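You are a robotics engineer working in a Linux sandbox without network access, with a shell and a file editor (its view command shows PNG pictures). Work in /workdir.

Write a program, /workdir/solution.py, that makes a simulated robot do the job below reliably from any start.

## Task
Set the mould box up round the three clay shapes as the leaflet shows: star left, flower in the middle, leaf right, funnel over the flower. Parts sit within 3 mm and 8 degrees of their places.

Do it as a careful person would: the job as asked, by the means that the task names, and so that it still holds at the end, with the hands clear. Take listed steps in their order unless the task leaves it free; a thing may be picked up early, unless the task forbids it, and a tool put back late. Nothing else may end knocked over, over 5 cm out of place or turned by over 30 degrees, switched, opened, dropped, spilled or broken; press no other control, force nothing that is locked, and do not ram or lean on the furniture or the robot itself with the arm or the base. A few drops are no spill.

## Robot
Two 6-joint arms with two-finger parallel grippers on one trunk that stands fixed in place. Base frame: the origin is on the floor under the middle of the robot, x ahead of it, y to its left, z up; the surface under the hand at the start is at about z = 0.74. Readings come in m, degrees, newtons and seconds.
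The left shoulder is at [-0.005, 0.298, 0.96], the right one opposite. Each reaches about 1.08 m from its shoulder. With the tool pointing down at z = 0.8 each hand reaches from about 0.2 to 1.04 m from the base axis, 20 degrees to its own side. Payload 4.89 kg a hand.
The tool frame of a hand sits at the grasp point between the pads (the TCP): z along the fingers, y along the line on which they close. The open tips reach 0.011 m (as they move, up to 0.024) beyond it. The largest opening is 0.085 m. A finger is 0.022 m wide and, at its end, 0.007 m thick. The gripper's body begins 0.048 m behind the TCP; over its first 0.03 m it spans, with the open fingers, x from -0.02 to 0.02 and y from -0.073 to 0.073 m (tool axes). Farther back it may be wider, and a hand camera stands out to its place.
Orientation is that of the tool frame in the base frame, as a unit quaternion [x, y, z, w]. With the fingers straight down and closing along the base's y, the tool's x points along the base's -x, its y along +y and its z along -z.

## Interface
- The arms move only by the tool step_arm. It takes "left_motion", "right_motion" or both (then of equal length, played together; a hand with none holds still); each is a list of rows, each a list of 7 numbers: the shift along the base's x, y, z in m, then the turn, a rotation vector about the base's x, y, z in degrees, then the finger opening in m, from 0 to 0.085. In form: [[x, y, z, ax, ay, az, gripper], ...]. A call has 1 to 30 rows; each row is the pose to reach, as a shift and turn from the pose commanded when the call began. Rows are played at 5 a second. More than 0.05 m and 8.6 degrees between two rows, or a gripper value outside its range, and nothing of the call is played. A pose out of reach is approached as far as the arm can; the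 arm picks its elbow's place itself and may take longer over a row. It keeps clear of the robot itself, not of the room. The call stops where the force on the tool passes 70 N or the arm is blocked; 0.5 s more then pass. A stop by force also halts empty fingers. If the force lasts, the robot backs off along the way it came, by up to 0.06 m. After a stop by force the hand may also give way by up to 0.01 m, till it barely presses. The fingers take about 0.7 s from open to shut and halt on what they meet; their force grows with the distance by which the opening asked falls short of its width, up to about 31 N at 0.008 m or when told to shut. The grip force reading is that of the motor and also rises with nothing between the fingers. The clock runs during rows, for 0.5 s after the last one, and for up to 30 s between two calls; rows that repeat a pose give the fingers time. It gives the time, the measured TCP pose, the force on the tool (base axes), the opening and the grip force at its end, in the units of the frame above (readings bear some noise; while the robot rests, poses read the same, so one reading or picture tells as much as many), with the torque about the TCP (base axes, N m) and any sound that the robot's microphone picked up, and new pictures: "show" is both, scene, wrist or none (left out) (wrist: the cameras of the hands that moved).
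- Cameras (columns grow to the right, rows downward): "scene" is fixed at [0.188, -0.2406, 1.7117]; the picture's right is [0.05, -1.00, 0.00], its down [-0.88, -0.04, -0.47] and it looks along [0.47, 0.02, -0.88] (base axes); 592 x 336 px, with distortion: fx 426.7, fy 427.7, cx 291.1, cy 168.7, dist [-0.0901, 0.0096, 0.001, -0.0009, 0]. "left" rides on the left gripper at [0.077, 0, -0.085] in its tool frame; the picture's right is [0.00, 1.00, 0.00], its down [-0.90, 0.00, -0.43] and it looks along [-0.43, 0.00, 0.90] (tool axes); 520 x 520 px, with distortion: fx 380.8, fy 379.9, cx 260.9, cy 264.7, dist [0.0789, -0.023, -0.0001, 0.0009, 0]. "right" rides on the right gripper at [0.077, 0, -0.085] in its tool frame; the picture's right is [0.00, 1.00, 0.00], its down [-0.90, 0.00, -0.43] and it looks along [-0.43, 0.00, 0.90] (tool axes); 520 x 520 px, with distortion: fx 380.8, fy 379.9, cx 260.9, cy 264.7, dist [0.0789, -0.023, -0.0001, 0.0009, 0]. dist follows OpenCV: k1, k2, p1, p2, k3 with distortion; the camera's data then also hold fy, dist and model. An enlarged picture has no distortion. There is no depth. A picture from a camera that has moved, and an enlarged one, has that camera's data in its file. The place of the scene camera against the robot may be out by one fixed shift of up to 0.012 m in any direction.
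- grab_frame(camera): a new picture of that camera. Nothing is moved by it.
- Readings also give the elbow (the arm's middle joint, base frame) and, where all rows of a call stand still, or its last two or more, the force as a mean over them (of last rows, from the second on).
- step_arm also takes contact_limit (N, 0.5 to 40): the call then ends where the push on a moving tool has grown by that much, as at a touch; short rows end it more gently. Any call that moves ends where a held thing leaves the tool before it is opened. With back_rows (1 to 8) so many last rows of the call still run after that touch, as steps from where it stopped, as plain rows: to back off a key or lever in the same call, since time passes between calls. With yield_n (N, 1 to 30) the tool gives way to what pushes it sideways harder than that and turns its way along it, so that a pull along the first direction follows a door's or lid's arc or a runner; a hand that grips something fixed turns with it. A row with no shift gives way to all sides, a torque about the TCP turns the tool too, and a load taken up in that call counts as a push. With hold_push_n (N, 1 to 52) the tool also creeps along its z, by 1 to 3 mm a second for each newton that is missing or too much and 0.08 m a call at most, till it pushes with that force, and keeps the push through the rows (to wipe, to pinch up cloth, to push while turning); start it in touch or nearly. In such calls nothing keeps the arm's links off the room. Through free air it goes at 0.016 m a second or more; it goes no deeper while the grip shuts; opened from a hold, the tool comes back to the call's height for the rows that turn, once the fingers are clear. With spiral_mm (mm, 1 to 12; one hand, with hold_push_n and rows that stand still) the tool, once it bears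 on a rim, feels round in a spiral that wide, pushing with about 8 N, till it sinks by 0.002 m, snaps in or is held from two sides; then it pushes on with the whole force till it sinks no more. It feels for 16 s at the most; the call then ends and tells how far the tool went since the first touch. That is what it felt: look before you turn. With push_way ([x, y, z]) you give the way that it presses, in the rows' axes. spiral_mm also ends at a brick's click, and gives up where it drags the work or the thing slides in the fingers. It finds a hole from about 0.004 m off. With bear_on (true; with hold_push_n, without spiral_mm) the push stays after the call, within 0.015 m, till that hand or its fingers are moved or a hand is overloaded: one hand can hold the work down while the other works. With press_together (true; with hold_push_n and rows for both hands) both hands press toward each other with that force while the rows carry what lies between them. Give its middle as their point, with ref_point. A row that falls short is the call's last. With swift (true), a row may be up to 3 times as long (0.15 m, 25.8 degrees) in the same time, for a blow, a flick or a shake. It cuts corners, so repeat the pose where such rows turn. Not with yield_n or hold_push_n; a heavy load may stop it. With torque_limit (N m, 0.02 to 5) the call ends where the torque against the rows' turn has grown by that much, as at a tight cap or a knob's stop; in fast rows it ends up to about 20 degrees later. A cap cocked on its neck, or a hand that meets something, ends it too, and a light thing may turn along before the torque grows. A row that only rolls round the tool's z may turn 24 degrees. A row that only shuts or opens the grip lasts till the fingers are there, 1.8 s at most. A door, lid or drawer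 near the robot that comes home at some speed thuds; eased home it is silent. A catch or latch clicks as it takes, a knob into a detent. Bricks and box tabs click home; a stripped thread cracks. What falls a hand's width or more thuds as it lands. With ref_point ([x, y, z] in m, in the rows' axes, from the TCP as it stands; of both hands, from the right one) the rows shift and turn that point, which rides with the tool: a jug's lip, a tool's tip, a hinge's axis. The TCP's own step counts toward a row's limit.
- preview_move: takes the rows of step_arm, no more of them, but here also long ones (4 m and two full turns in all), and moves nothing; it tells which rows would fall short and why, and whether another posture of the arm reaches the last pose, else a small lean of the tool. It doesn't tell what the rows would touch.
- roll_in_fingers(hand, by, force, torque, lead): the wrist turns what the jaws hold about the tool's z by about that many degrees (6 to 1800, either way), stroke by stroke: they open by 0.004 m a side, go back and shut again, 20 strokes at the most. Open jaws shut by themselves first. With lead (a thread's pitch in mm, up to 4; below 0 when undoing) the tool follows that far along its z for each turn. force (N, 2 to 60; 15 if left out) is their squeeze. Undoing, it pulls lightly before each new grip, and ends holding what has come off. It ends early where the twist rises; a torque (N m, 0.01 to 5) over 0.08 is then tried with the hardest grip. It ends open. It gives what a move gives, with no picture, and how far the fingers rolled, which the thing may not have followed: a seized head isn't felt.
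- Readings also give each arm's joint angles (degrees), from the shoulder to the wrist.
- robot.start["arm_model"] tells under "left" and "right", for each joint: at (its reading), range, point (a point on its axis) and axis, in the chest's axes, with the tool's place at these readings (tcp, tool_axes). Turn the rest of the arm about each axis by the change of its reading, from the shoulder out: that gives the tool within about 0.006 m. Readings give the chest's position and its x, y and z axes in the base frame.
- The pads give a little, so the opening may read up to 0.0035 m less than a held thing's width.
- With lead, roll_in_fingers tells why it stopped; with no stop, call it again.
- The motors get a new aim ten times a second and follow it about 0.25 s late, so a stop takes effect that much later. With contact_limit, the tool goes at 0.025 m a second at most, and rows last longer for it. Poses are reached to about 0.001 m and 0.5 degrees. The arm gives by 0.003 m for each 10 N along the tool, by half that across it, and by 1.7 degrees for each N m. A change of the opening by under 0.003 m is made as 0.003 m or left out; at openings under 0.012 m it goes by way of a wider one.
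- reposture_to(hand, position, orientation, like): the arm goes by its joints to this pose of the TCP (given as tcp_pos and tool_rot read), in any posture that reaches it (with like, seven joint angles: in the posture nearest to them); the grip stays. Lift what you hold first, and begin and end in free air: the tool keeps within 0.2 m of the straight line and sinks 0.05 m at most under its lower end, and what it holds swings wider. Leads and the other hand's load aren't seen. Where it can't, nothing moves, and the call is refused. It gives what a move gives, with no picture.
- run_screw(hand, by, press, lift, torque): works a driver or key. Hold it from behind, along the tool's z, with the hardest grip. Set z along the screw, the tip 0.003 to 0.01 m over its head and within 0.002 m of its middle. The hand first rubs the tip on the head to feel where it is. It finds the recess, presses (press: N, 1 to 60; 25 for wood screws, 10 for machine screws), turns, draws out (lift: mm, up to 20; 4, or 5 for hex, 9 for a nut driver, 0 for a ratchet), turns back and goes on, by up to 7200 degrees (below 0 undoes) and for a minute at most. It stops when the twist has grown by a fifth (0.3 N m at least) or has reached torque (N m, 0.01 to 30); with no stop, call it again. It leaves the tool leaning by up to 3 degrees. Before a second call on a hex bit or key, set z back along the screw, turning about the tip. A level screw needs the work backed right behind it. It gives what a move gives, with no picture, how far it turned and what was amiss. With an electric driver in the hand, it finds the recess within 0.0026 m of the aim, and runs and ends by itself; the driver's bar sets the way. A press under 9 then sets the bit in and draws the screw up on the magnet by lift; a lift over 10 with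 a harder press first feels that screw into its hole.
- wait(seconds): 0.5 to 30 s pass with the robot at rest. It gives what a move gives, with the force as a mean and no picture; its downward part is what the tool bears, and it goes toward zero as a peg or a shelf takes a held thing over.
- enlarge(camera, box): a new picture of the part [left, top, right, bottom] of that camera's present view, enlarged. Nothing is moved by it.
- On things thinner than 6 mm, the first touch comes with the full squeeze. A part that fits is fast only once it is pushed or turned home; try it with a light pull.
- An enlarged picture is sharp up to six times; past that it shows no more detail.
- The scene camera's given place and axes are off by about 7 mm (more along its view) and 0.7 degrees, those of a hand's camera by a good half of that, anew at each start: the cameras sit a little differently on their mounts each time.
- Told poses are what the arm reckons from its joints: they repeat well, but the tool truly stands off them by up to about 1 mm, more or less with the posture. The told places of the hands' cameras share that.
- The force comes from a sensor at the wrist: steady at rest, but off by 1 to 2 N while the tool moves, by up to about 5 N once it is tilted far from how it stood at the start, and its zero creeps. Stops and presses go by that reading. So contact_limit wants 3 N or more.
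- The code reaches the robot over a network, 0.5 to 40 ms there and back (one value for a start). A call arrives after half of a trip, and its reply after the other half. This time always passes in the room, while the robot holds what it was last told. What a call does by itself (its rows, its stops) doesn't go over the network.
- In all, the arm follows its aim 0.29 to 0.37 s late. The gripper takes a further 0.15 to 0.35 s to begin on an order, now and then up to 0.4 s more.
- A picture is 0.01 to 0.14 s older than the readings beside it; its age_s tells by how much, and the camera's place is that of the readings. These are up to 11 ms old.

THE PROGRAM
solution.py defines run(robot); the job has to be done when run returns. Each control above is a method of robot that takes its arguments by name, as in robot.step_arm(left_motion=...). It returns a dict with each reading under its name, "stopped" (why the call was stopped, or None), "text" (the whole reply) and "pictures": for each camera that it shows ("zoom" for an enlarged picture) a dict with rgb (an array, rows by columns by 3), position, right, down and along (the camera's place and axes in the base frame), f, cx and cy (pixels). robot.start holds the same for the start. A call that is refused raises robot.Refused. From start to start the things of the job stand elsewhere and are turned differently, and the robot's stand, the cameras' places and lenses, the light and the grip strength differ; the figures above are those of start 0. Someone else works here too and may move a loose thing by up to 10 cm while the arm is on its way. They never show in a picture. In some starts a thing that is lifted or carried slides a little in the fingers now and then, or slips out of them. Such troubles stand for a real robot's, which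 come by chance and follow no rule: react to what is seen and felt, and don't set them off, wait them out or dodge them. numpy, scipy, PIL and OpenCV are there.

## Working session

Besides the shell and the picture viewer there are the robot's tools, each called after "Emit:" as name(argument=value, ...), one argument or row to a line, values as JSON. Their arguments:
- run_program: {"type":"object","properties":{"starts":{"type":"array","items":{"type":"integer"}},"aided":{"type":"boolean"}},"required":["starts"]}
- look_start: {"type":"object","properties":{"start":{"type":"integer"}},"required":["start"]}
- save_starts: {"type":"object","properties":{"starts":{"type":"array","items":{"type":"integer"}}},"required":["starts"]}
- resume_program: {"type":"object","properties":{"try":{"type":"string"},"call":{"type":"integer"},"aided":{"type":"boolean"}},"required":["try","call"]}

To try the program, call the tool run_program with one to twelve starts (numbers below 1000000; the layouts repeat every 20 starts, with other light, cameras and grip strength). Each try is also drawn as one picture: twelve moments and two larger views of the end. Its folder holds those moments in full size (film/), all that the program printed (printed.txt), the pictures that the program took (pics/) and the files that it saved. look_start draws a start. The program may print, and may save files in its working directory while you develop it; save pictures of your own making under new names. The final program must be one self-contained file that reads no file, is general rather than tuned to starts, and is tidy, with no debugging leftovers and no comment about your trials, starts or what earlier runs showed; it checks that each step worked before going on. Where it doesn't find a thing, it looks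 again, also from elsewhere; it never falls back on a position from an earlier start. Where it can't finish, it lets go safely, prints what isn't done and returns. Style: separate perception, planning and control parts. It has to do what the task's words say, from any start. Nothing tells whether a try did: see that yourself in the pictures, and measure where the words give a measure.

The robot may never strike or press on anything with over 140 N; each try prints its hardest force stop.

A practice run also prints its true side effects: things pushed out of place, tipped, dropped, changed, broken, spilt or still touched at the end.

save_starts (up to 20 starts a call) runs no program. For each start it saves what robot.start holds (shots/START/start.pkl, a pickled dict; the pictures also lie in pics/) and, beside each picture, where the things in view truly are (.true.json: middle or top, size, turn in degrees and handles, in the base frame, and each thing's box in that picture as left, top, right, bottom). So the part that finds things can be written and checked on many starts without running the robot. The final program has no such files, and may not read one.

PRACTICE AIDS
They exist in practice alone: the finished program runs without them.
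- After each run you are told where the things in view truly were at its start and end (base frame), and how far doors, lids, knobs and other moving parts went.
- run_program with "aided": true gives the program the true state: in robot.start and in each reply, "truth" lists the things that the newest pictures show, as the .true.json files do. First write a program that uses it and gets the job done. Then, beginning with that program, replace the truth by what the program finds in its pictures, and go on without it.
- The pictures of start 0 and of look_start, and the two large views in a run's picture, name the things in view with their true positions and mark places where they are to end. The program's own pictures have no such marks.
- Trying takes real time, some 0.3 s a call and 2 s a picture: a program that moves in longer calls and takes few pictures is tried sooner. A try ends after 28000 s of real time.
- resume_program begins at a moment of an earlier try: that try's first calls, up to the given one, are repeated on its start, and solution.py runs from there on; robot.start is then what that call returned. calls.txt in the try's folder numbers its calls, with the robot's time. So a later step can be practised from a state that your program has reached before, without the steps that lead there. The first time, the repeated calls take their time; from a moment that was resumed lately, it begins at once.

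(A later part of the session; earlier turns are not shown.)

```bash
cd /workdir; cat src/12_looking.py src/13_assembly.py
```

```text
# =============================================================================================
# Control: moving the two hands about and looking
# =============================================================================================

OVERVIEWS = ((0.62, 0.15), (0.62, -0.2), (0.75, -0.3), (0.75, 0.25), (0.48, -0.3), (0.48, 0.25))
CALIBRATION_VIEWS = ((0.27, 0, 45), (0.26, 80, 30), (0.26, -80, 30), (0.25, 0, 12))     # span, turn, slant
STOCK_VIEWS = ((-0.05, 0.2, 0, 28), (-0.04, 0.16, -75, 22), (-0.08, -0.02, -40, 30),    # x, y, heading, slant
               (-0.05, -0.27, 0, 28), (-0.06, -0.22, 65, 28), (-0.02, -0.2, -60, 25), (-0.1, -0.06, 35, 25))
UNKNOWN_GROUND = Solid([block(0, 1500, -1000, 1000, 0, 950)], 500 * MM)


class Crew:
    """The two hands and what they know of the scene."""

    def __init__(self, robot):
        self.hands = self.left, self.right = Hand(robot, "left"), Hand(robot, "right")
        self.scene = None
        self.stock_takings = 0

    def other(self, hand):
        return self.right if hand is self.left else self.left

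    def nearer_hand(self, point):
        return min(self.hands, key=lambda hand: np.linalg.norm(point - hand.kinematics.points[0]))

    def obstacles(self, hand, with_other=False):
        other = self.other(hand)
        solids = self.scene.solids(hand.load, other.load) if self.scene else [(UNKNOWN_GROUND, np.eye(4))]
        if not with_other:
            return Obstacles(solids)
        solids += [(gripper_at(other.opening), other.pose), (other.load.kind.solid, other.pose @ other.held)]
        return Obstacles(solids, other.kinematics.link_balls(other.joints))

    def park(self, hand):
        if distance(hand.aim, hand.rest) > 0.01:
            hand.move(*plan_travel(hand, hand.rest, self.obstacles(hand)), stride=0.045)

    def travel(self, hand, goal):
        """Takes the hand to the goal, after the other one has made room unless it holds something."""
        other = self.other(hand)
        if not other.load:
            self.park(other)
        path = plan_travel(hand, goal, self.obstacles(hand, with_other=bool(other.load)))
        hand.move(*path, stride=0.03 if hand.load else 0.045)

    def view(self, hand, point, span, heading, slants, half_width=None, **wishes):
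        """A list with a picture of the point from about that side; empty if the hand finds no view."""
        hand.open(WIDEST)
        pose = plan_view(hand, self.obstacles(hand), point, span, heading, slants, **wishes)
        if pose is None:
            return []
        self.travel(hand, pose)
        return [hand.look(None if half_width is None else point, half_width)]

    def find_kit(self):
        """Finds the board and the base, and calibrates both hand cameras on the base."""
        overview, base = [], None
        for x, y in OVERVIEWS:
            point = np.array([x, y, TABLE_HEIGHT])
            overview += self.view(self.nearer_hand(point), point, 0.52, 0, (10, 20, 30))
            board = find_board(overview) if len(overview) > 1 else None
            base = None if board is None else find_base(overview, board)
            if base is not None:
                break
        if base is None:
            raise Trouble("the board with the base is not in view")
        self.scene = Scene(board, base, find_clutter(overview, board))
        self.scene.unknown = [(UNKNOWN_PARTS, board)]
        for hand in self.right, self.left:
            middle, pictures = self.scene.base[:3, 3], []
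            for span, turn, slant in CALIBRATION_VIEWS:
                pictures += self.view(hand, middle, span, hand.heading_to(middle) + turn, (slant, slant + 10), 0.115)
            fit = calibrate(hand.camera, self.scene.base, pictures, hand.look())
            if fit.support < 0.6:
                raise Trouble(f"the base does not match its model in the {hand.side} camera")
            self.scene.base = fit.pose
        board[2, 3] = self.scene.base[2, 3] - BASE_HEIGHT
        starts = [board @ place(x, 0) for x in (0, -10, 10)]
        self.scene.board = max((fit_pose(BOARD, start, overview, LEVEL, reaches=2.5 * COARSE_TO_FINE) for start in starts),
                               key=lambda fit: fit.support).pose

    def survey(self):
        """Looks over the whole board, each time from a little elsewhere, and lists the parts."""
        scene, pictures = self.scene, []
        turn, span = ((0, 0.38), (25, 0.44), (-25, 0.34))[self.stock_takings % 3]
        self.stock_takings += 1
        scene.unknown = [(UNKNOWN_PARTS, scene.board)]
        for x, y, heading, slant in STOCK_VIEWS:
            point = apply(scene.board, [x, y, 0])
            pictures += self.view(self.left if y > -0.04 else self.right, point, span, heading + turn, (slant, slant + 10))
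        if not self.refit_base(pictures, LEVEL, 2 * COARSE_TO_FINE):
            base = find_base(pictures, scene.board)
            scene.move_base(scene.base if base is None else base)
            if not self.refit_base(pictures, LEVEL, 2.5 * COARSE_TO_FINE):
                raise Trouble("the base is not in view")
        scene.clutter = find_clutter(pictures, scene.board)
        take_stock(scene, pictures)
        for colour in COLOURS:
            for spot in unexplained_spots(scene, colour, pictures):
                kinds = [kind for kind in KINDS if kind.colour == colour and scene.missing(kind)]
                if kinds and not scene.holds(spot):
                    largest = max(kinds, key=lambda kind: kind.solid.radius)
                    identify(scene, colour, [(spot, self.close_ups(self.nearer_hand(spot), spot, largest))])
        scene.unknown = []

    def refit_base(self, pictures, slack, reaches, hiders=(), without=()):
        """Moves the base, and what sits on it, to where the pictures show it, if they do."""
        scene = self.scene
        fit = fit_pose(BASE, scene.base, pictures, slack, scene.part_solids(*without) + list(hiders), reaches)
        if fit.support > LEAST_SUPPORT * fit.in_sight and fit.seen > 30:
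            scene.move_base(fit.pose)
            return True
        return False

    def close_ups(self, hand, point, kind, part=None):
        """Two enlarged pictures of a part of that kind at the point, from different sides."""
        targets = apply(part.pose, kind.solid.points[::15]) if part else point[None]
        hiders, pictures = self.scene.hiders(part), []
        for turn in (-35, 40):
            pictures += self.view(hand, point, viewing_span(kind), hand.heading_to(point) + turn, (35, 25, 48, 12),
                                  kind.solid.radius + 0.018, targets=targets, hiders=hiders, earlier=pictures)
        if not pictures:
            raise Trouble(f"the {hand.side} hand finds no view of the {kind.name}")
        return pictures

    def measure(self, hand, part):
        """Finds the part's exact pose from close by, with the way its peg lies."""
        scene, kind = self.scene, part.kind
        pictures, hiders = self.close_ups(hand, part.middle, kind, part), scene.hiders(part)
        fit = fit_pose(kind.solid, part.pose, pictures, NEARBY, hiders)
        if kind in SHAPES or fit.support < 0.65 * fit.in_sight:
            fresh = search_pose(kind, part.middle, pictures, hiders)
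            fit = fresh if fresh.support > fit.support + 0.03 else fit
        if fit.support < LEAST_SUPPORT * fit.in_sight or fit.seen < 30:
            scene.parts.remove(part)
            raise Trouble(f"the {kind.name} is no longer where it was")
        part.pose, part.measured = fit.pose, hand
        if kind.look_alikes and not turn_peg_by_slot(scene, part):
            pictures = list(pictures)
            for turn in (0, 50, -50):
                if turn_peg_by_sight(scene, part, pictures):
                    break
                peg = apply(part.pose, PEG_SOLID.points[::3])
                pictures += self.view(hand, peg.mean(0), 0.24, hand.heading_to(part.middle) + turn, (70, 58, 78, 45), 0.03,
                                      targets=peg, hiders=scene.hiders(), earlier=pictures[2:])
            else:
                turn_peg_by_sight(scene, part, pictures)
# =============================================================================================
# Control: the assembly
# =============================================================================================

FEELING_OFFSETS = np.array([(0, 0), (0, 0), (1, 0), (-1, 0), (0, 1), (0, -1), (2, 0), (-2, 0)]) * 0.8 * MM
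ENGAGED = 4.5 * MM
MOST_TROUBLES = 14


class Assembler(Crew):
    def assemble(self):
        """Works through the leaflet, taking stock anew after every trouble."""
        self.find_kit()
        doubtful, troubles = True, 0
        while True:
            try:
                if doubtful:
                    self.survey()
                doubtful = False
                step = self.open_step()
                if step:
                    self.mount(self.choose_part(step))
                elif self.final_check():
                    return
            except Trouble as trouble:
                print("Trouble:", trouble)
                doubtful, troubles = True, troubles + 1
                if troubles > MOST_TROUBLES:
                    raise
                self.free_hands()

    def open_step(self):
        """The kinds that still have free seats in the first unfinished step of the leaflet."""
        steps = ([kind for kind in step if self.scene.free_seats(kind)] for step in LEAFLET_STEPS)
        return next(filter(None, steps), None)

    def choose_part(self, kinds):
        """The loose part to mount next. Of the shapes, that which the others would hinder most."""
        scene = self.scene
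        parts = [part for part in scene.parts if part.kind in kinds and part.seat is None]
        if not parts:
            raise Trouble("not found: " + ", ".join(kind.name for kind in kinds))
        if kinds[0] not in SHAPES or len(parts) == 1:
            return min(parts, key=lambda part: (part.tries, part.middle[0]))

        def hindrance(part):
            if not part.measured:
                self.measure(self.nearer_hand(part.middle), part)
            others = [(kind.solid, scene.base @ kind.places[0]) for kind in kinds if kind is not part.kind]
            transfer = TransferPlanner(scene, part, self.hands, others).with_one_hand(HANDOVER_COST + 8)
            return -part.tries, transfer.cost if transfer else np.inf

        return max(parts, key=hindrance)

    def mount(self, part):
        part.tries += 1
        hand = part.measured or self.nearer_hand(part.middle)
        for _ in range(2):
            if part.measured is not hand:
                self.measure(hand, part)
            transfer = TransferPlanner(self.scene, part, self.hands).cheapest()
            if transfer is None:
                part.measured = None
                raise Trouble(f"no grip brings the {part.kind.name} into its place")
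            if transfer.picker is hand:
                break
            hand = transfer.picker
        part.measured = None
        self.pick(transfer.picker, part, transfer.pick_grip)
        if transfer.meeting is not None:
            self.hand_over(part, transfer)
        self.insert(transfer.placer, part, transfer)
        self.confirm(transfer.placer, part, transfer)
        print(f"The {part.kind.name} is in place.")

    def sight(self, hand, part, slack, hiders=()):
        """The part's fit in one enlarged picture from where the hand is."""
        picture = hand.look(part.middle, part.kind.solid.radius + 0.012)
        return fit_pose(part.kind.solid, part.pose, [picture], slack, self.scene.hiders(part) + list(hiders))

    def take(self, hand, part, grip, slack, hiders=()):
        """Comes to the part, makes sure of its pose, and shuts the fingers on it."""
        hand.open(grip.width + PICK_ROOM)
        self.travel(hand, backed_off(part.pose @ grip.tool, HOVER))
        fit = self.sight(hand, part, slack, hiders)
        shift, angle = pose_gap(part.kind, fit.pose, part.pose)
        if fit.support < (LEAST_SUPPORT - 0.1) * fit.in_sight or shift > 5 * MM or angle > 10:
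            raise Trouble(f"the {part.kind.name} is no longer where it was")
        part.pose = fit.pose
        tool = part.pose @ grip.tool
        if hand.creep(backed_off(tool, 12 * MM), 4 * MM) or hand.creep(tool, 2 * MM):
            hand.move(backed_off(hand.aim, HOVER), stride=0.01)
            raise Trouble(f"the {hand.side} hand met something on its way to the {part.kind.name}")
        hand.shut_on(part, grip)

    def pick(self, hand, part, grip):
        self.take(hand, part, grip, np.r_[[0.7 * MM] * 3, np.radians([0.7] * 3)])
        hand.move(shifted(hand.aim, 0.02 * UP), stride=5 * MM)

    def hand_over(self, part, transfer):
        giver, taker = transfer.picker, transfer.placer
        self.travel(giver, transfer.meeting @ inverse(giver.held))
        self.measure_load(giver)
        part.pose = giver.pose @ giver.held
        hiders = [(gripper_at(giver.opening), giver.pose)]
        taker.open(transfer.place_grip.width + PICK_ROOM)
        self.travel(taker, backed_off(part.pose @ transfer.place_grip.tool, 3 * HOVER))
        self.take(taker, part, transfer.place_grip, np.r_[[1.5 * MM] * 3, np.radians([3] * 3)], hiders)
        giver.open(giver.width + PICK_ROOM)
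        giver.move(backed_off(giver.aim, 3 * HOVER), stride=0.012)

    def measure_load(self, hand):
        """Finds how the part lies between the fingers, also where it has slid."""
        part, solid = hand.load, hand.load.kind.solid
        part.pose = hand.pose @ hand.held
        picture = hand.look(part.middle, solid.radius + 0.006)
        hiders, axes = self.scene.hiders(part), hand.pose[:3, :3]
        firm = np.r_[0.8 * MM, 0.4 * MM, 0.6 * MM, np.radians([0.6, 2.5, 2])]
        loose = np.r_[4 * MM, 0.4 * MM, 4 * MM, np.radians([1, 15, 8])]
        fit = fit_pose(solid, part.pose, [picture], firm, hiders, COARSE_TO_FINE[1:], axes=axes)
        slid = fit_pose(solid, part.pose, [picture], loose, hiders, np.r_[7 * MM, COARSE_TO_FINE], axes=axes)
        fit = slid if slid.support > fit.support + 0.08 else fit
        if fit.support < (LEAST_SUPPORT - 0.1) * fit.in_sight:
            raise Trouble(f"the {part.kind.name} does not lie in the fingers as it was taken")
        part.pose, hand.held = fit.pose, inverse(hand.pose) @ fit.pose

    def measure_seat(self, hand, target, earlier):
        """Looks at the base past the held part; returns the pose that the part has to come to."""
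        part, scene = hand.load, self.scene
        part.pose = hand.pose @ hand.held
        earlier.append(hand.look((scene.base @ target)[:3, 3], 0.1))
        slack = np.r_[5 * MM, 5 * MM, 0.3 * MM, np.radians([0.03, 0.03, 3])]
        if not self.refit_base(earlier[-1:], slack, np.r_[6 * MM, COARSE_TO_FINE]):
            raise Trouble("the base is no longer where it was")
        goal = scene.base @ target
        if part.kind in (SHORT_WALL, CLIP, BRIDGE):
            return shifted(goal, seat_shift(scene, goal, earlier[-1:], []))
        return goal

    def insert(self, hand, part, transfer):
        """Lowers the part into its seat by touch, feeling round it where it lands on the rim."""
        def tool_at(height, offset=np.zeros(3)):
            return shifted(goal, UP * height + offset) @ inverse(hand.held)

        entry, pictures = part.kind.entry, []
        goal = self.scene.base @ transfer.target
        self.travel(hand, tool_at(entry + HOVER))
        self.measure_load(hand)
        goal = self.measure_seat(hand, transfer.target, pictures)
        hand.move(tool_at(entry + 16 * MM))
        height = entry
        for ahead, aside in FEELING_OFFSETS:
            hand.creep(tool_at(height + 7 * MM), 3 * MM, 2 * TOUCH)
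            self.measure_load(hand)
            goal = self.measure_seat(hand, transfer.target, pictures)
            facing_way = unit((hand.pose @ hand.camera.mount)[:3, 2] * (1, 1, 0))
            offset = ahead * facing_way + aside * np.cross(UP, facing_way)
            hand.creep(tool_at(height + 2.5 * MM, offset), 1.5 * MM)
            hand.creep(tool_at(0, offset), 1.2 * MM)
            height = min((hand.pose @ hand.held)[2, 3] - goal[2, 3], entry)
            if height < min(entry, GROOVE_DEPTH * MM) - ENGAGED:
                break
            hand.move(shifted(hand.aim, 11 * MM * UP), stride=4 * MM)
        else:
            raise Trouble(f"the {part.kind.name} does not go into its place")
        hand.open(hand.width + RELEASE_ROOM)
        part.pose = goal
        hand.move(backed_off(hand.aim, HOVER), stride=8 * MM)

    def confirm(self, hand, part, transfer):
        """Checks that the part sits in its seat, from close by if the first look leaves doubt."""
        scene, kind = self.scene, part.kind
        slack = np.r_[3 * MM, 3 * MM, 0.3 * MM, np.radians([0.03, 0.03, 3])]
        self.refit_base([hand.look(part.middle, 0.1)], slack, COARSE_TO_FINE)
        part.pose = scene.base @ transfer.target
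        fit = self.sight(hand, part, np.r_[0.7 * MM, 0.7 * MM, 4 * MM, np.radians([4, 4, 4])])
        if fit.support < LEAST_SUPPORT * fit.in_sight or not scene.sits(kind, fit.pose, transfer.seat):
            self.measure(hand, part)
            if not scene.sits(kind, part.pose, transfer.seat, 1.3):
                shift, angle = scene.seat_error(kind, part.pose, transfer.seat)
                raise Trouble(f"the {kind.name} sits {shift / MM:.1f} mm and {angle:.0f} degrees off its place")
        part.pose, part.seat = scene.base @ transfer.target, transfer.seat

    def final_check(self):
        """Looks at the finished mould from all round; returns whether every part still sits."""
        middle, pictures = self.scene.base[:3, 3] + 0.03 * UP, []
        hand = self.nearer_hand(middle)
        for turn, slant in ((0, 8), (0, 35), (80, 25), (-80, 25)):
            pictures += self.view(hand, middle, 0.28, turn, (slant, slant + 10), 0.11)
        self.refit_base(pictures, LEVEL, COARSE_TO_FINE)
        recheck_parts(self.scene, pictures)
        return self.open_step() is None

    def put_down(self, hand):
        """Sets the held part down, upright if it can be, on the nearest free spot."""
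        part, obstacles = hand.load, self.obstacles(hand)
        pose = hand.pose @ hand.held
        below = apply(pose, part.kind.solid.corners)[:, 2].min() - pose[2, 3]
        spots = [apply(self.scene.board, [x, y, -BOARD_HEIGHT]) for x in (-0.22, -0.28) for y in np.arange(-0.3, 0.31, 0.05)]
        for spot in sorted(spots, key=lambda spot: np.linalg.norm(spot - pose[:3, 3])):
            tool = rigid(pose[:3, :3], spot - below * UP) @ inverse(hand.held)
            above = shifted(tool, 0.02 * UP)
            others = Obstacles(self.scene.part_solids(part))
            if others.gap(gripper_at(WIDEST), tool, 0.02) >= 0.02 and others.gap(part.kind.solid, tool @ hand.held, 0.03) >= 0.03:
                if obstacles.joints_for(hand.kinematics, above) is not None:
                    self.travel(hand, above)
                    hand.creep(shifted(tool, -8 * MM * UP), 1.5 * MM)
                    break
        part.pose = hand.pose @ hand.held
        hand.open(hand.width + PICK_ROOM)
        hand.move(backed_off(hand.aim, HOVER), stride=0.01)

    def free_hands(self):
        """Puts down whatever is still held, and takes both hands out of the way."""
        for hand in sorted(self.hands, key=lambda hand: bool(hand.load)):
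            try:
                if hand.load and hand.width > hand.opening - 3.5 * MM:
                    self.put_down(hand)
            except Trouble as trouble:
                print("Trouble:", trouble)
            if hand.load:
                hand.open(hand.opening + PICK_ROOM)
            try:
                self.park(hand)
            except Trouble as trouble:
                print("Trouble:", trouble)
                hand.play(hand.rows_through([shifted(hand.aim, 0.1 * UP)], 0.02))

    def undone(self):
        counts = {kind: len(self.scene.free_seats(kind) if self.scene else kind.places) for kind in KINDS}
        return [f"{count} x {kind.name}" for kind, count in counts.items() if count]


def run(robot):
    assembler = Assembler(robot)
    try:
        assembler.assemble()
    except (Trouble, robot.Refused) as trouble:
        print("Giving up:", trouble)
    assembler.free_hands()
    undone = assembler.undone()
    print("Not in place: " + ", ".join(undone) if undone else "The mould box is set up.")
```

Emit:
run_program(
  starts=[5],
  aided=true,
)

```text
start 5: the program ran to its end; ended at 958 s after 357 calls; force stops 0; side effects: none; picture: runs/009_start5/film.png
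truly, at the start (base frame, m): cream clay star middle [0.513, -0.23, 0.765], turned -90.0 degrees; brown clay flower middle [0.565, -0.38, 0.763], turned -151.0 degrees; grey clay leaf middle [0.513, -0.17, 0.765], turned -90.0 degrees; pink key stud middle [0.487, -0.136, 0.764], turned 102.0 degrees; pink key stud middle [0.461, -0.075, 0.752], turned 25.0 degrees; long blue wall middle [0.533, 0.19, 0.781], turned -90.0 degrees; long blue wall middle [0.643, 0.19, 0.781], turned -90.0 degrees; short blue wall middle [0.698, 0.19, 0.781], turned -90.0 degrees; short blue wall middle [0.588, 0.19, 0.781], turned -90.0 degrees; orange corner clip middle [0.734, -0.229, 0.761], turned 86.0 degrees; orange corner clip middle [0.59, -0.223, 0.761], turned -169.0 degrees; orange corner clip middle [0.749, 0.079, 0.761], turned -114.0 degrees; orange corner clip middle [0.665, -0.204, 0.761], turned -153.0 degrees; white funnel bridge middle [0.653, -0.332, 0.773], turned 149.0 degrees; yellow t-shirt middle [0.617, -0.525, 0.775], its own corners (two of the hem, then the upper outer ends) [[0.536, -0.52, 0.742], [0.612, -0.502, 0.741], [0.633, -0.623, 0.741], [0.556, -0.452, 0.743]], the middle of its top edge [0.709, -0.578, 0.742], 17% lying open; black mould base middle [0.628, -0.03, 0.763], turned -90.0 degrees
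truly, at the end (base frame, m): cream clay star middle [0.513, -0.23, 0.765], turned -90.0 degrees; brown clay flower middle [0.565, -0.38, 0.763], turned -151.0 degrees; grey clay leaf middle [0.513, -0.17, 0.765], turned -90.0 degrees; pink key stud middle [0.602, -0.051, 0.776], turned 126.0 degrees; pink key stud middle [0.461, -0.075, 0.752], turned 25.0 degrees; long blue wall middle [0.533, 0.19, 0.781], turned -90.0 degrees; long blue wall middle [0.643, 0.19, 0.781], turned -90.0 degrees; short blue wall middle [0.698, 0.19, 0.781], turned -90.0 degrees; short blue wall middle [0.588, 0.19, 0.781], turned -90.0 degrees; orange corner clip middle [0.734, -0.229, 0.761], turned 86.0 degrees; orange corner clip middle [0.59, -0.223, 0.761], turned -169.0 degrees; orange corner clip middle [0.665, -0.204, 0.761], turned -153.0 degrees; white funnel bridge middle [0.653, -0.332, 0.773], turned 149.0 degrees; yellow t-shirt middle [0.617, -0.525, 0.775], its own corners (two of the hem, then the upper outer ends) [[0.536, -0.52, 0.742], [0.612, -0.502, 0.741], [0.633, -0.623, 0.741], [0.556, -0.452, 0.743]], the middle of its top edge [0.709, -0.578, 0.742], 17% lying open
Trouble: no grip brings the stud into its place
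The stud is in place.
Trouble: no grip brings the stud into its place
Trouble: no grip brings the stud into its place
Trouble: no grip brings the stud into its place
Trouble: no grip brings the stud into its place
Trouble: no grip brings the stud into its place
Trouble: no grip brings the stud into its place
Trouble: no grip brings the stud into its place
Trouble: no grip brings the stud into its place
Trouble: no grip brings the stud into its place
Trouble: no grip brings the stud into its place
Trouble: no grip brings the stud into its place
Trouble: no grip brings the stud into its place
Trouble: no grip brings the stud into its place
Trouble: no grip brings the stud into its place
Giving up: no grip brings the stud into its place
Not in place: 1 x stud, 1 x star, 1 x flower, 1 x leaf, 2 x long wall, 2 x short wall, 4 x clip, 1 x bridge
```

```bash
cd /workdir; head -150 runs/009_start5/log.txt; ls runs/009_start5
```

```text
[53s cpu2]    fit 0 board pics [0, 1] sup 0.23/1.00 n1022 d [-4.1  4.8 -0. ] [-0.   0.   1.2]
[53s cpu2]    fit 1 board pics [0, 1] sup 0.84/1.00 n1029 d [ 1.6  3.  -0.3] [0.  0.  0.1]
[53s cpu2]    fit 2 board pics [0, 1] sup 0.36/1.00 n1006 d [-0.8  3.3 -0.3] [0.  0.  0.3]
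[53s cpu2] kit base [628.1 -29.6 773.4] t0.2 y0.0 board [617.6 -29.  751. ] t0.0 y0.1
[83s cpu2]    fit 3 base pics [12, 13, 14, 15, 16, 17, 18] sup 0.78/1.00 n6373 d [0.2 0.4 0.2] [-0.  -0.   0.1]
[83s cpu2]    fit 4 long wall pics [13, 12] sup 0.97/1.00 n454 d [ 0.3 -0.4 -1. ] [-0.2  0.5 -0.2]
[83s cpu2]    fit 5 short wall pics [13, 12] sup 0.70/1.00 n250 d [ 0.4  2.1 -1. ] [0.4 0.4 0.1]
[83s cpu2]    fit 6 long wall pics [13, 12] sup 0.36/1.00 n456 d [ 0.5  6.6 -0.9] [0.4 0.2 0. ]
[83s cpu3]    fit 7 short wall pics [13, 12] sup 0.94/1.00 n250 d [ 0.7 -0.6 -1.1] [0.4 0.1 0.1]
[83s cpu3]    fit 8 long wall pics [13, 12] sup 0.97/1.00 n504 d [ 0.9 -0.7 -1.5] [-0.2  0.5 -0.1]
[83s cpu3]    fit 9 short wall pics [13, 12] sup 0.53/1.00 n301 d [ 0.6 -0.7 -1.1] [-0.4  0.5 -0.3]
[83s cpu3]    fit 10 long wall pics [13] sup 0.31/1.00 n266 d [ 0.3 -0.9  0.1] [ 0.2  0.3 -0.2]
[83s cpu3]    fit 11 short wall pics [13] sup 0.97/1.00 n164 d [ 0.7 -0.2 -0.5] [0.7 0.1 0.3]
[83s cpu3]    search 12 stud [461. -77. 754.] pics [17, 14, 18] sup 0.75/1.00 [460.8 -74.4 749. ] t5.2 y131.7
[83s cpu4]    search 13 stud [ 486. -135.  764.] pics [17, 15, 14] sup 0.74/1.00 [ 487.1 -135.5  761.2] t1.6 y62.4
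[83s cpu6]    search 14 clip [ 738. -230.  760.] pics [17, 15, 18] sup 0.89/1.00 [ 742.  -236.6  751.5] t1.3 y86.3
[83s cpu6]    search 15 clip [745.  81. 756.] pics [14, 18] sup 0.76/1.00 [744.6  89.7 752.5] t0.9 y-114.0
[83s cpu7]    search 16 clip [ 667. -200.  760.] pics [17, 16, 18] sup 0.87/1.00 [ 668.7 -193.2  751.7] t0.4 y-152.6
[83s cpu9]    search 17 clip [ 592. -219.  760.] pics [18, 16, 14] sup 0.75/1.00 [ 596.8 -213.1  751.1] t0.2 y-168.7
[83s cpu10]    search 18 flower [ 567. -381.  763.] pics [16, 17, 15] sup 0.67/1.00 [ 565.1 -379.2  761.7] t2.5 y-60.3
[83s cpu12]    search 19 star [ 660. -332.  764.] pics [16, 17, 15] sup 0.38/0.94 [ 653.2 -340.6  748.5] t123.1 y120.8
[83s cpu13]    search 20 leaf [ 660. -332.  764.] pics [16, 17, 15] sup 0.41/1.00 [ 645.4 -329.1  748.2] t24.3 y43.2
[83s cpu14]    search 21 bridge [ 660. -332.  764.] pics [16, 17, 15] sup 0.70/1.00 [ 653.9 -331.6  751.3] t0.5 y59.4
[83s cpu15]    search 22 star [ 514. -168.  769.] pics [17, 15, 14] sup 0.38/1.00 [ 498.8 -162.7  767.7] t105.9 y-93.6
[83s cpu16]    search 23 leaf [ 514. -168.  769.] pics [17, 15, 14] sup 0.73/1.00 [ 512.6 -169.9  763.2] t2.1 y178.6
[83s cpu17]    search 24 bridge [ 514. -168.  769.] pics [17, 15, 14] sup 0.41/1.00 [ 469.2 -190.3  764.1] t96.9 y91.1
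[83s cpu18]    search 25 star [ 515. -229.  768.] pics [18, 16, 17] sup 0.70/1.00 [ 513.6 -229.4  764.2] t0.6 y0.1
[83s cpu19]    search 26 leaf [ 515. -229.  768.] pics [18, 16, 17] sup 0.41/1.00 [ 509.2 -227.2  768.3] t59.1 y2.7
[83s cpu20]    search 27 bridge [ 515. -229.  768.] pics [18, 16, 17] sup 0.48/1.00 [ 471.2 -194.5  756.9] t110.3 y90.0
[83s cpu20] survey [('long wall', None, 533, 191, 779, 1), ('short wall', None, 588, 190, 779, 0), ('long wall', None, 643, 190, 779, 1), ('short wall', None, 698, 191, 780, 1), ('stud', None, 461, -74, 751, 5), ('stud', None, 487, -135, 763, 2), ('clip', None, 735, -228, 760, 1), ('clip', None, 665, -204, 761, 0), ('clip', None, 748, 79, 761, 1), ('clip', None, 591, -222, 760, 0), ('flower', None, 565, -379, 764, 2), ('leaf', None, 513, -170, 765, 2), ('bridge', None, 654, -332, 772, 0), ('star', None, 514, -229, 767, 1)] missing []
[107s cpu21]    fit 28 stud pics [19, 20] sup 0.97/1.00 n206 d [ 0.2 -0.2  1.2] [-0.6 -4.6  1.1]
[107s cpu21] measured right stud [461.2 -74.7 752.3] [461.2 -74.7 750.2] t0.7 y132.9
[107s cpu38] PLAN stud None
[107s cpu38] TROUBLE in mount no grip brings the stud into its place
[160s cpu38]    fit 29 base pics [21, 22, 23, 24, 25, 26, 27] sup 0.83/1.00 n7073 d [-0.2  0.1 -0.2] [-0. -0.  0.]
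[160s cpu39]    fit 30 long wall pics [23, 22, 21] sup 0.88/1.00 n636 d [-0.1  0.8  0.6] [ 0.4 -0.   0.1]
[160s cpu39]    fit 31 short wall pics [22, 23, 21] sup 0.88/1.00 n445 d [0.1 0.4 0.7] [-0.2 -0.7 -0.3]
[160s cpu39]    fit 32 long wall pics [22, 23, 21] sup 0.91/1.00 n676 d [-0.3  0.5  0.8] [ 0.5 -0.1  0.2]
[160s cpu39]    fit 33 short wall pics [22, 23, 21] sup 0.86/1.00 n437 d [ 0.1 -0.2  0.1] [ 0.1 -0.8  0.2]
[160s cpu39]    fit 34 stud pics [21, 27, 26, 23] sup 0.74/1.00 n362 d [-0.8  0.4 -0.4] [ 1.1 -1.7  0.7]
[160s cpu39]    fit 35 stud pics [26, 24, 23, 27] sup 0.71/1.00 n380 d [ 0.   0.3 -0.2] [ 0.9 -0.5  5.1]
[160s cpu39]    fit 36 clip pics [27, 25, 26, 24] sup 0.82/1.00 n1382 d [0.2 0.2 0. ] [ 1.  -0.4  0.1]
[160s cpu39]    fit 37 clip pics [27, 25, 23, 26] sup 0.75/1.00 n1305 d [-0.   0.2 -0.9] [ 0.5 -0.2 -0. ]
[160s cpu39]    fit 38 clip pics [22] sup 0.95/1.00 n316 d [-0.7  0.7 -0.6] [-3.1  0.9 -0.1]
[160s cpu39]    fit 39 clip pics [27, 25, 26, 24] sup 0.85/1.00 n1325 d [-0.3 -0.1  0.3] [-0.2 -0.1 -0.3]
[160s cpu39]    fit 40 flower pics [27, 25, 24, 23] sup 0.54/1.00 n893 d [ 0.6 -0.2 -1.5] [ 0.6 -0.9 -0.4]
[160s cpu39]    fit 41 leaf pics [26, 24, 27, 23] sup 0.78/1.00 n689 d [0.5 0.6 0.2] [ 1.1 -1.9  1.5]
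[160s cpu39]    fit 42 bridge pics [25, 26, 24] sup 0.71/1.00 n1382 d [-0.1 -0.  -0. ] [ 0.3  0.4 -0.1]
[160s cpu39]    fit 43 star pics [27, 23, 25, 26] sup 0.58/1.00 n815 d [-0.5 -0.5 -0.8] [-3.2  1.8 -0.2]
[160s cpu39] survey [('long wall', None, 533, 191, 779, 1), ('short wall', None, 588, 190, 779, 0), ('long wall', None, 643, 190, 779, 1), ('short wall', None, 698, 191, 780, 1), ('stud', None, 461, -75, 752, 1), ('stud', None, 487, -135, 763, 2), ('clip', None, 735, -228, 760, 1), ('clip', None, 665, -204, 761, 0), ('clip', None, 748, 79, 761, 1), ('clip', None, 591, -222, 760, 0), ('flower', None, 565, -379, 764, 2), ('leaf', None, 513, -170, 765, 2), ('bridge', None, 654, -332, 772, 0), ('star', None, 514, -229, 767, 1)] missing []
[168s cpu39]    fit 44 stud pics [28, 29] sup 0.94/1.00 n207 d [ 0.3 -0.4  0.8] [0.6 1.8 4.3]
[168s cpu39] measured right stud [ 487.4 -135.9  764. ] [ 487.4 -135.9  762. ] t0.6 y66.8
[168s cpu42] PLAN stud cost 1.6 left->left w 13/13 gripcost 0.4 tilt 1/0 seat 0 tcp [ 2.1  2.1 26. ]
[186s cpu42]    fit 45 stud pics [30, 31] sup 0.91/1.00 n207 d [-0.3  0.3  0. ] [ 0.8 -0.5  0.1]
[186s cpu42] measured left stud [ 487.1 -135.5  764.1] [ 487.1 -135.5  762. ] t0.5 y66.9
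[186s cpu45] PLAN stud cost 1.6 left->left w 13/13 gripcost 0.4 tilt 1/0 seat 0 tcp [ 2.1  2.1 26. ]
[194s cpu45]    fit 46 stud pics [32] sup 0.96/1.00 n102 d [-0.   0.2  0.3] [ 0.3  0.2 -0. ]
[196s cpu45]   creep  err [-0.1   0.37 -0.73] 0.32 F [ 0.6 -0.4  0.7] call 74
[198s cpu45]   creep  err [-0.05  0.    0.17] 0.54 F [-0.3  0.   0.5] call 75
[201s cpu45]  shut 12.4 vs 12.8
[205s cpu45]    fit 47 stud pics [33] sup 0.97/1.00 n52 d [-0.1  0.2 -0. ] [-0.   0.1  0.2]
[205s cpu45]    fit 48 stud pics [33] sup 0.98/1.00 n51 d [-0.1  0.2 -0. ] [-0.1  0.1 -1.3]
[205s cpu45]    fit 49 base pics [34] sup 0.91/1.00 n648 d [-0.  -0.5  0.1] [ 0.   0.  -0.2]
[208s cpu45]   creep  err [ 0.09  0.07 -0.31] 0.29 F [-0.1 -0.5  0.6] call 82
[208s cpu45]    fit 50 stud pics [35] sup 0.98/1.00 n52 d [ 0.1 -0.  -0. ] [-0.1 -0.1  0.1]
[208s cpu45]    fit 51 stud pics [35] sup 0.99/1.00 n51 d [ 0.1 -0.1 -0.2] [-0. -0.  2.]
[208s cpu46]    fit 52 base pics [36] sup 0.91/1.00 n617 d [ 0.2  0.  -0.1] [ 0. -0.  0.]
[210s cpu46]   creep  err [-0.21  0.09  0.61] 0.21 F [ 0.1 -0.4  0. ] call 85
[213s cpu46]   creep  err [-0.11 -0.01  1.11] 0.29 F [0.1 0.3 3.3] call 86
[217s cpu46] done insert call 88
[217s cpu46]    fit 53 base pics [37] sup 0.93/1.00 n659 d [-0.1 -0.1 -0.1] [ 0.  0. -0.]
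[217s cpu46]    fit 54 stud pics [38] sup 0.95/1.00 n98 d [ 0.5 -0.4 -0.1] [ 0.  -0.3 -0.5]
[217s cpu46] done mount call 90
[232s cpu46]    fit 55 stud pics [39, 40] sup 0.96/1.00 n206 d [ 0.  -0.1 -0.1] [-0.  -0.1  1. ]
[232s cpu46] measured right stud [461.2 -74.8 752.2] [461.2 -74.8 750.1] t0.6 y133.8
[232s cpu57] PLAN stud None
[232s cpu57] TROUBLE in mount no grip brings the stud into its place
[283s cpu57]    fit 56 base pics [41, 42, 43, 44, 45, 46, 47] sup 0.88/1.00 n4841 d [-0.   0.4  0.2] [-0.  -0.   0.2]
[283s cpu57]    fit 57 long wall pics [42, 41] sup 0.93/1.00 n452 d [0.1 0.1 1. ] [ 0.2 -0.3  0.1]
[283s cpu57]    fit 58 short wall pics [42, 41] sup 0.85/1.00 n279 d [-0.3  0.5  1.1] [-0.2  0.1 -0.2]
[283s cpu57]    fit 59 long wall pics [42, 41] sup 0.96/1.00 n439 d [-0.2  0.2  1.1] [ 0.5 -0.2  0.1]
[283s cpu57]    fit 60 short wall pics [42, 41] sup 0.94/1.00 n329 d [ 0.9 -0.6  0.1] [-1.  -1.7 -0.4]
[283s cpu57]    fit 61 stud pics [46, 47, 43, 45] sup 0.80/1.00 n413 d [-0.2  0.3 -0.7] [-0.  -1.3  7.9]
[283s cpu57]    fit 62 stud pics [46, 43, 47] sup 0.83/1.00 n262 d [ 0.3 -0.5 -0.2] [-0.2 -0.7  1.2]
[283s cpu58]    fit 63 clip pics [46, 45] sup 0.89/1.00 n694 d [-0.1 -0.1  0.2] [0.6 0.1 0.2]
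[283s cpu58]    fit 64 clip pics [46, 44, 45] sup 0.93/1.00 n989 d [-0.1 -0.1 -0.1] [ 0.5 -0.   0.4]
[283s cpu58]    fit 65 clip pics [42, 41] sup 0.96/1.00 n515 d [ 1.1 -0.3 -1.9] [-1.6 -0.4  0.5]
[283s cpu58]    fit 66 clip pics [44, 46, 45, 47] sup 0.90/1.00 n1354 d [-0.3 -0.3  0.4] [-0.1 -0.1 -0.1]
[283s cpu58]    fit 67 flower pics [45, 46, 44] sup 0.63/1.00 n743 d [ 0.4 -0.7 -0.8] [-0.5 -0.6 -1. ]
[283s cpu58]    fit 68 leaf pics [44, 46, 43, 47] sup 0.73/1.00 n702 d [0.4 0.5 0.7] [ 1.6 -1.5  2.1]
[283s cpu58]    fit 69 bridge pics [45, 46, 44] sup 0.72/1.00 n1458 d [-0.1 -0.   0. ] [-0.1 -0.1  0.1]
[283s cpu58]    fit 70 star pics [44, 46, 45, 47] sup 0.63/1.00 n861 d [-0.3 -0.3 -0.2] [-0.9  0.6 -0.2]
[283s cpu58] survey [('long wall', None, 533, 191, 779, 1), ('short wall', None, 588, 190, 779, 0), ('long wall', None, 643, 190, 779, 1), ('short wall', None, 698, 191, 780, 1), ('stud', None, 461, -75, 752, 1), ('stud', 0, 602, -50, 776, 0), ('clip', None, 735, -228, 760, 1), ('clip', None, 665, -204, 761, 0), ('clip', None, 748, 79, 761, 1), ('clip', None, 591, -222, 760, 0), ('flower', None, 565, -379, 764, 2), ('leaf', None, 513, -170, 765, 2), ('bridge', None, 654, -332, 772, 0), ('star', None, 514, -229, 767, 1)] missing []
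[289s cpu58]    fit 71 stud pics [48, 49] sup 0.97/1.00 n206 d [ 0.   0.2 -0.5] [-0.1  0.2 -0.3]
[289s cpu58] measured right stud [461.3 -74.6 751.7] [461.2 -74.6 749.6] t0.9 y133.6
[289s cpu69] PLAN stud None
[289s cpu69] TROUBLE in mount no grip brings the stud into its place
[336s cpu70]    fit 72 base pics [50, 51, 52, 53, 54, 55, 56] sup 0.84/1.00 n6323 d [-0.1 -0.1 -0. ] [-0. -0. -0.]
[336s cpu70]    fit 73 long wall pics [51, 50] sup 0.97/1.00 n455 d [-0.  -0.1  0.3] [-0.2 -0.1 -0. ]
[336s cpu70]    fit 74 short wall pics [51, 50] sup 0.95/1.00 n250 d [-0.1 -0.1  0.3] [-0.2 -0.   0. ]
[336s cpu70]    fit 75 long wall pics [51, 50] sup 0.96/1.00 n504 d [-0.1 -0.   0.4] [ 0.5 -0.1  0.2]
[336s cpu70]    fit 76 short wall pics [51, 50] sup 0.96/1.00 n300 d [ 0.5 -0.5 -1.1] [-0.1  0.1 -0.2]
[336s cpu70]    fit 77 stud pics [55, 52, 56] sup 0.71/1.00 n270 d [-0.6  0.3 -0.4] [ 1.2 -0.6  0.6]
[336s cpu70]    fit 78 stud pics [55, 50, 56, 52] sup 0.81/1.00 n384 d [-0.  -0.4 -0.1] [-0.4 -1.2 -4.3]
[336s cpu70]    fit 79 clip pics [55, 53, 52] sup 0.78/1.00 n926 d [ 0.  -0.1 -0.7] [0.2 0.3 0.2]
[336s cpu70]    fit 80 clip pics [55, 54, 56, 53] sup 0.88/1.00 n1383 d [-0.  -0.2 -0.6] [-0.2  0.   0. ]
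[336s cpu70]    fit 81 clip pics [52, 56] sup 0.79/1.00 n681 d [-0.3 -0.  -0.2] [-0.4  0.2 -0.3]
[336s cpu70]    fit 82 clip pics [56, 54, 52, 55] sup 0.81/1.00 n1301 d [-0.2 -0.2 -0.3] [-0.  -0.6  0.3]
[336s cpu70]    fit 83 flower pics [54, 55, 53] sup 0.65/1.00 n741 d [-0.1 -0.1 -0.5] [ 0.2  0.1 -0.1]
[336s cpu70]    fit 84 leaf pics [55, 53, 52, 56] sup 0.73/1.00 n703 d [0.2 0.4 0.4] [ 1.1 -1.1  1.6]
[336s cpu70]    fit 85 bridge pics [54, 55, 53] sup 0.70/1.00 n1343 d [ 0.  -0.1 -0.4] [0.1 0.2 0. ]
[336s cpu70]    fit 86 star pics [56, 54, 55, 53] sup 0.69/1.00 n836 d [-0.1 -0.1 -0.7] [ 0.2 -0.3 -0.1]
[336s cpu70] survey [('long wall', None, 533, 191, 779, 1), ('short wall', None, 588, 190, 779, 0), ('long wall', None, 643, 190, 779, 1), ('short wall', None, 698, 191, 780, 1), ('stud', None, 461, -75, 752, 1), ('stud', 0, 602, -50, 776, 0), ('clip', None, 735, -228, 760, 1), ('clip', None, 665, -204, 761, 0), ('clip', None, 748, 79, 761, 1), ('clip', None, 591, -222, 760, 0), ('flower', None, 565, -379, 764, 2), ('leaf', None, 513, -170, 765, 2), ('bridge', None, 654, -332, 772, 0), ('star', None, 514, -229, 767, 1)] missing []
[343s cpu70]    fit 87 stud pics [57, 58] sup 0.96/1.00 n206 d [ 0.2 -0.1  0.2] [ 0.  -0.2 -0.2]
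[343s cpu70] measured right stud [461.5 -74.7 751.9] [461.4 -74.7 749.9] t0.7 y133.4
[343s cpu81] PLAN stud None
[343s cpu81] TROUBLE in mount no grip brings the stud into its place
[390s cpu82]    fit 88 base pics [59, 60, 61, 62, 63, 64, 65] sup 0.82/1.00 n7011 d [0.1 0.2 0. ] [-0.  -0.  -0.1]
[390s cpu82]    fit 89 long wall pics [61, 60, 59] sup 0.90/1.00 n636 d [-0.2  0.3  0.9] [-0.  -0.1  0.1]
[390s cpu82]    fit 90 short wall pics [60, 61, 59] sup 0.89/1.00 n441 d [-0.2  0.3  1.1] [-0.4 -0.7 -0.3]
[390s cpu82]    fit 91 long wall pics [60, 61, 59] sup 0.91/1.00 n673 d [-0.5  0.3  0.9] [ 0.1 -0.2 -0.1]
[390s cpu82]    fit 92 short wall pics [60, 61, 59] sup 0.83/1.00 n445 d [-0.1 -0.1  0.2] [-0.4 -0.8 -0.1]
[390s cpu82]    fit 93 stud pics [59, 65, 64, 61] sup 0.76/1.00 n362 d [-0.9  0.5 -0.2] [ 1.5 -2.  -3.1]
[390s cpu82]    fit 94 stud pics [64, 60, 63, 59] sup 0.77/1.00 n354 d [ 0.  -0.4 -0.2] [-1.5  0.3 -1.5]
[390s cpu82]    fit 95 clip pics [65, 63, 64, 62] sup 0.81/1.00 n1378 d [0.3 0.2 0.1] [ 0.9 -0.3  0.2]
[390s cpu82]    fit 96 clip pics [65, 63, 61, 64] sup 0.76/1.00 n1325 d [ 0.   0.2 -0.8] [ 0.1 -0.3  0. ]
[390s cpu82]    fit 97 clip pics [60] sup 0.96/1.00 n316 d [-0.8  0.5 -0.5] [-3.4  1.1 -0.4]
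[390s cpu82]    fit 98 clip pics [65, 63, 64, 62] sup 0.87/1.00 n1328 d [-0.3 -0.   0.3] [ 0.1  0.1 -0.1]
[390s cpu82]    fit 99 flower pics [65, 63, 62, 61] sup 0.55/1.00 n898 d [ 0.5 -0.3 -1.3] [-0.4  0.2 -0.4]
[390s cpu82]    fit 100 leaf pics [64, 62, 65, 61] sup 0.80/1.00 n692 d [0.4 0.5 0.4] [ 0.5 -1.6  1.7]
[390s cpu82]    fit 101 bridge pics [63, 64, 62] sup 0.72/1.00 n1381 d [ 0.1  0.2 -0.1] [ 0.1  0.3 -0.1]
[390s cpu82]    fit 102 star pics [65, 61, 63, 64] sup 0.60/1.00 n813 d [-0.2 -0.4 -1. ] [-2.6  0.8 -0.1]
[390s cpu82] survey [('long wall', None, 533, 191, 779, 1), ('short wall', None, 588, 190, 779, 0), ('long wall', None, 643, 190, 779, 1), ('short wall', None, 698, 191, 780, 1), ('stud', None, 461, -75, 752, 1), ('stud', 0, 602, -50, 776, 0), ('clip', None, 735, -228, 760, 1), ('clip', None, 665, -204, 761, 0), ('clip', None, 748, 79, 761, 1), ('clip', None, 591, -222, 760, 0), ('flower', None, 565, -379, 764, 2), ('leaf', None, 513, -170, 765, 2), ('bridge', None, 654, -332, 772, 0), ('star', None, 514, -229, 767, 1)] missing []
[397s cpu82]    fit 103 stud pics [66, 67] sup 0.97/1.00 n206 d [-0.1 -0.1 -0.1] [0.  0.4 0.2]
[397s cpu82] measured right stud [461.4 -74.8 751.8] [461.3 -74.8 749.8] t1.0 y133.5
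[397s cpu94] PLAN stud None
[397s cpu94] TROUBLE in mount no grip brings the stud into its place
[446s cpu95]    fit 104 base pics [68, 69, 70, 71, 72, 73, 74] sup 0.90/1.00 n4815 d [-0.1 -0.2  0.2] [-0. -0.  0.]
[446s cpu95]    fit 105 long wall pics [69, 68] sup 0.93/1.00 n450 d [ 0.  -0.1  1. ] [ 0.2 -0.4  0.1]
[446s cpu95]    fit 106 short wall pics [69, 68] sup 0.87/1.00 n279 d [-0.3  0.3  1.2] [-0.2  0.1 -0.2]
[446s cpu95]    fit 107 long wall pics [69, 68] sup 0.96/1.00 n439 d [-0.3 -0.1  1.1] [ 0.5 -0.3  0.1]
[446s cpu95]    fit 108 short wall pics [69, 68] sup 0.94/1.00 n329 d [ 0.8 -0.8  0. ] [-1.  -1.7 -0.5]
[446s cpu95]    fit 109 stud pics [73, 74, 70, 72] sup 0.83/1.00 n411 d [-0.5  0.2 -0.2] [ 0.2 -1.3  2.9]
[446s cpu95]    fit 110 stud pics [73, 70, 74] sup 0.82/1.00 n227 d [ 0.4 -0.3 -0.3] [ 0.5 -0.3  1. ]
[446s cpu95]    fit 111 clip pics [73, 72] sup 0.88/1.00 n694 d [-0.5 -0.1  0.5] [0.5 0.2 0.3]
[446s cpu95]    fit 112 clip pics [73, 72, 71] sup 0.92/1.00 n1023 d [-0.4 -0.2  0.1] [0.4 0.2 0.3]
[446s cpu95]    fit 113 clip pics [69, 68] sup 0.96/1.00 n515 d [ 1.  -0.6 -1.8] [-1.8 -0.5  0.5]
[446s cpu95]    fit 114 clip pics [71, 73, 72, 74] sup 0.93/1.00 n1355 d [-0.5 -0.4  0.5] [-0.5  0.1 -0.2]
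[446s cpu95]    fit 115 flower pics [72, 73, 71] sup 0.62/1.00 n744 d [ 0.3 -0.6 -0.6] [-0.5 -0.3 -0.9]
[446s cpu95]    fit 116 leaf pics [71, 73, 70, 74] sup 0.75/1.00 n702 d [0.4 0.4 0.6] [ 1.7 -1.4  2. ]
calls.txt
film
film.png
log.txt
pics
printed.txt
rec.pkl
solution.py
```

View /workdir/runs/009_start5/film.png

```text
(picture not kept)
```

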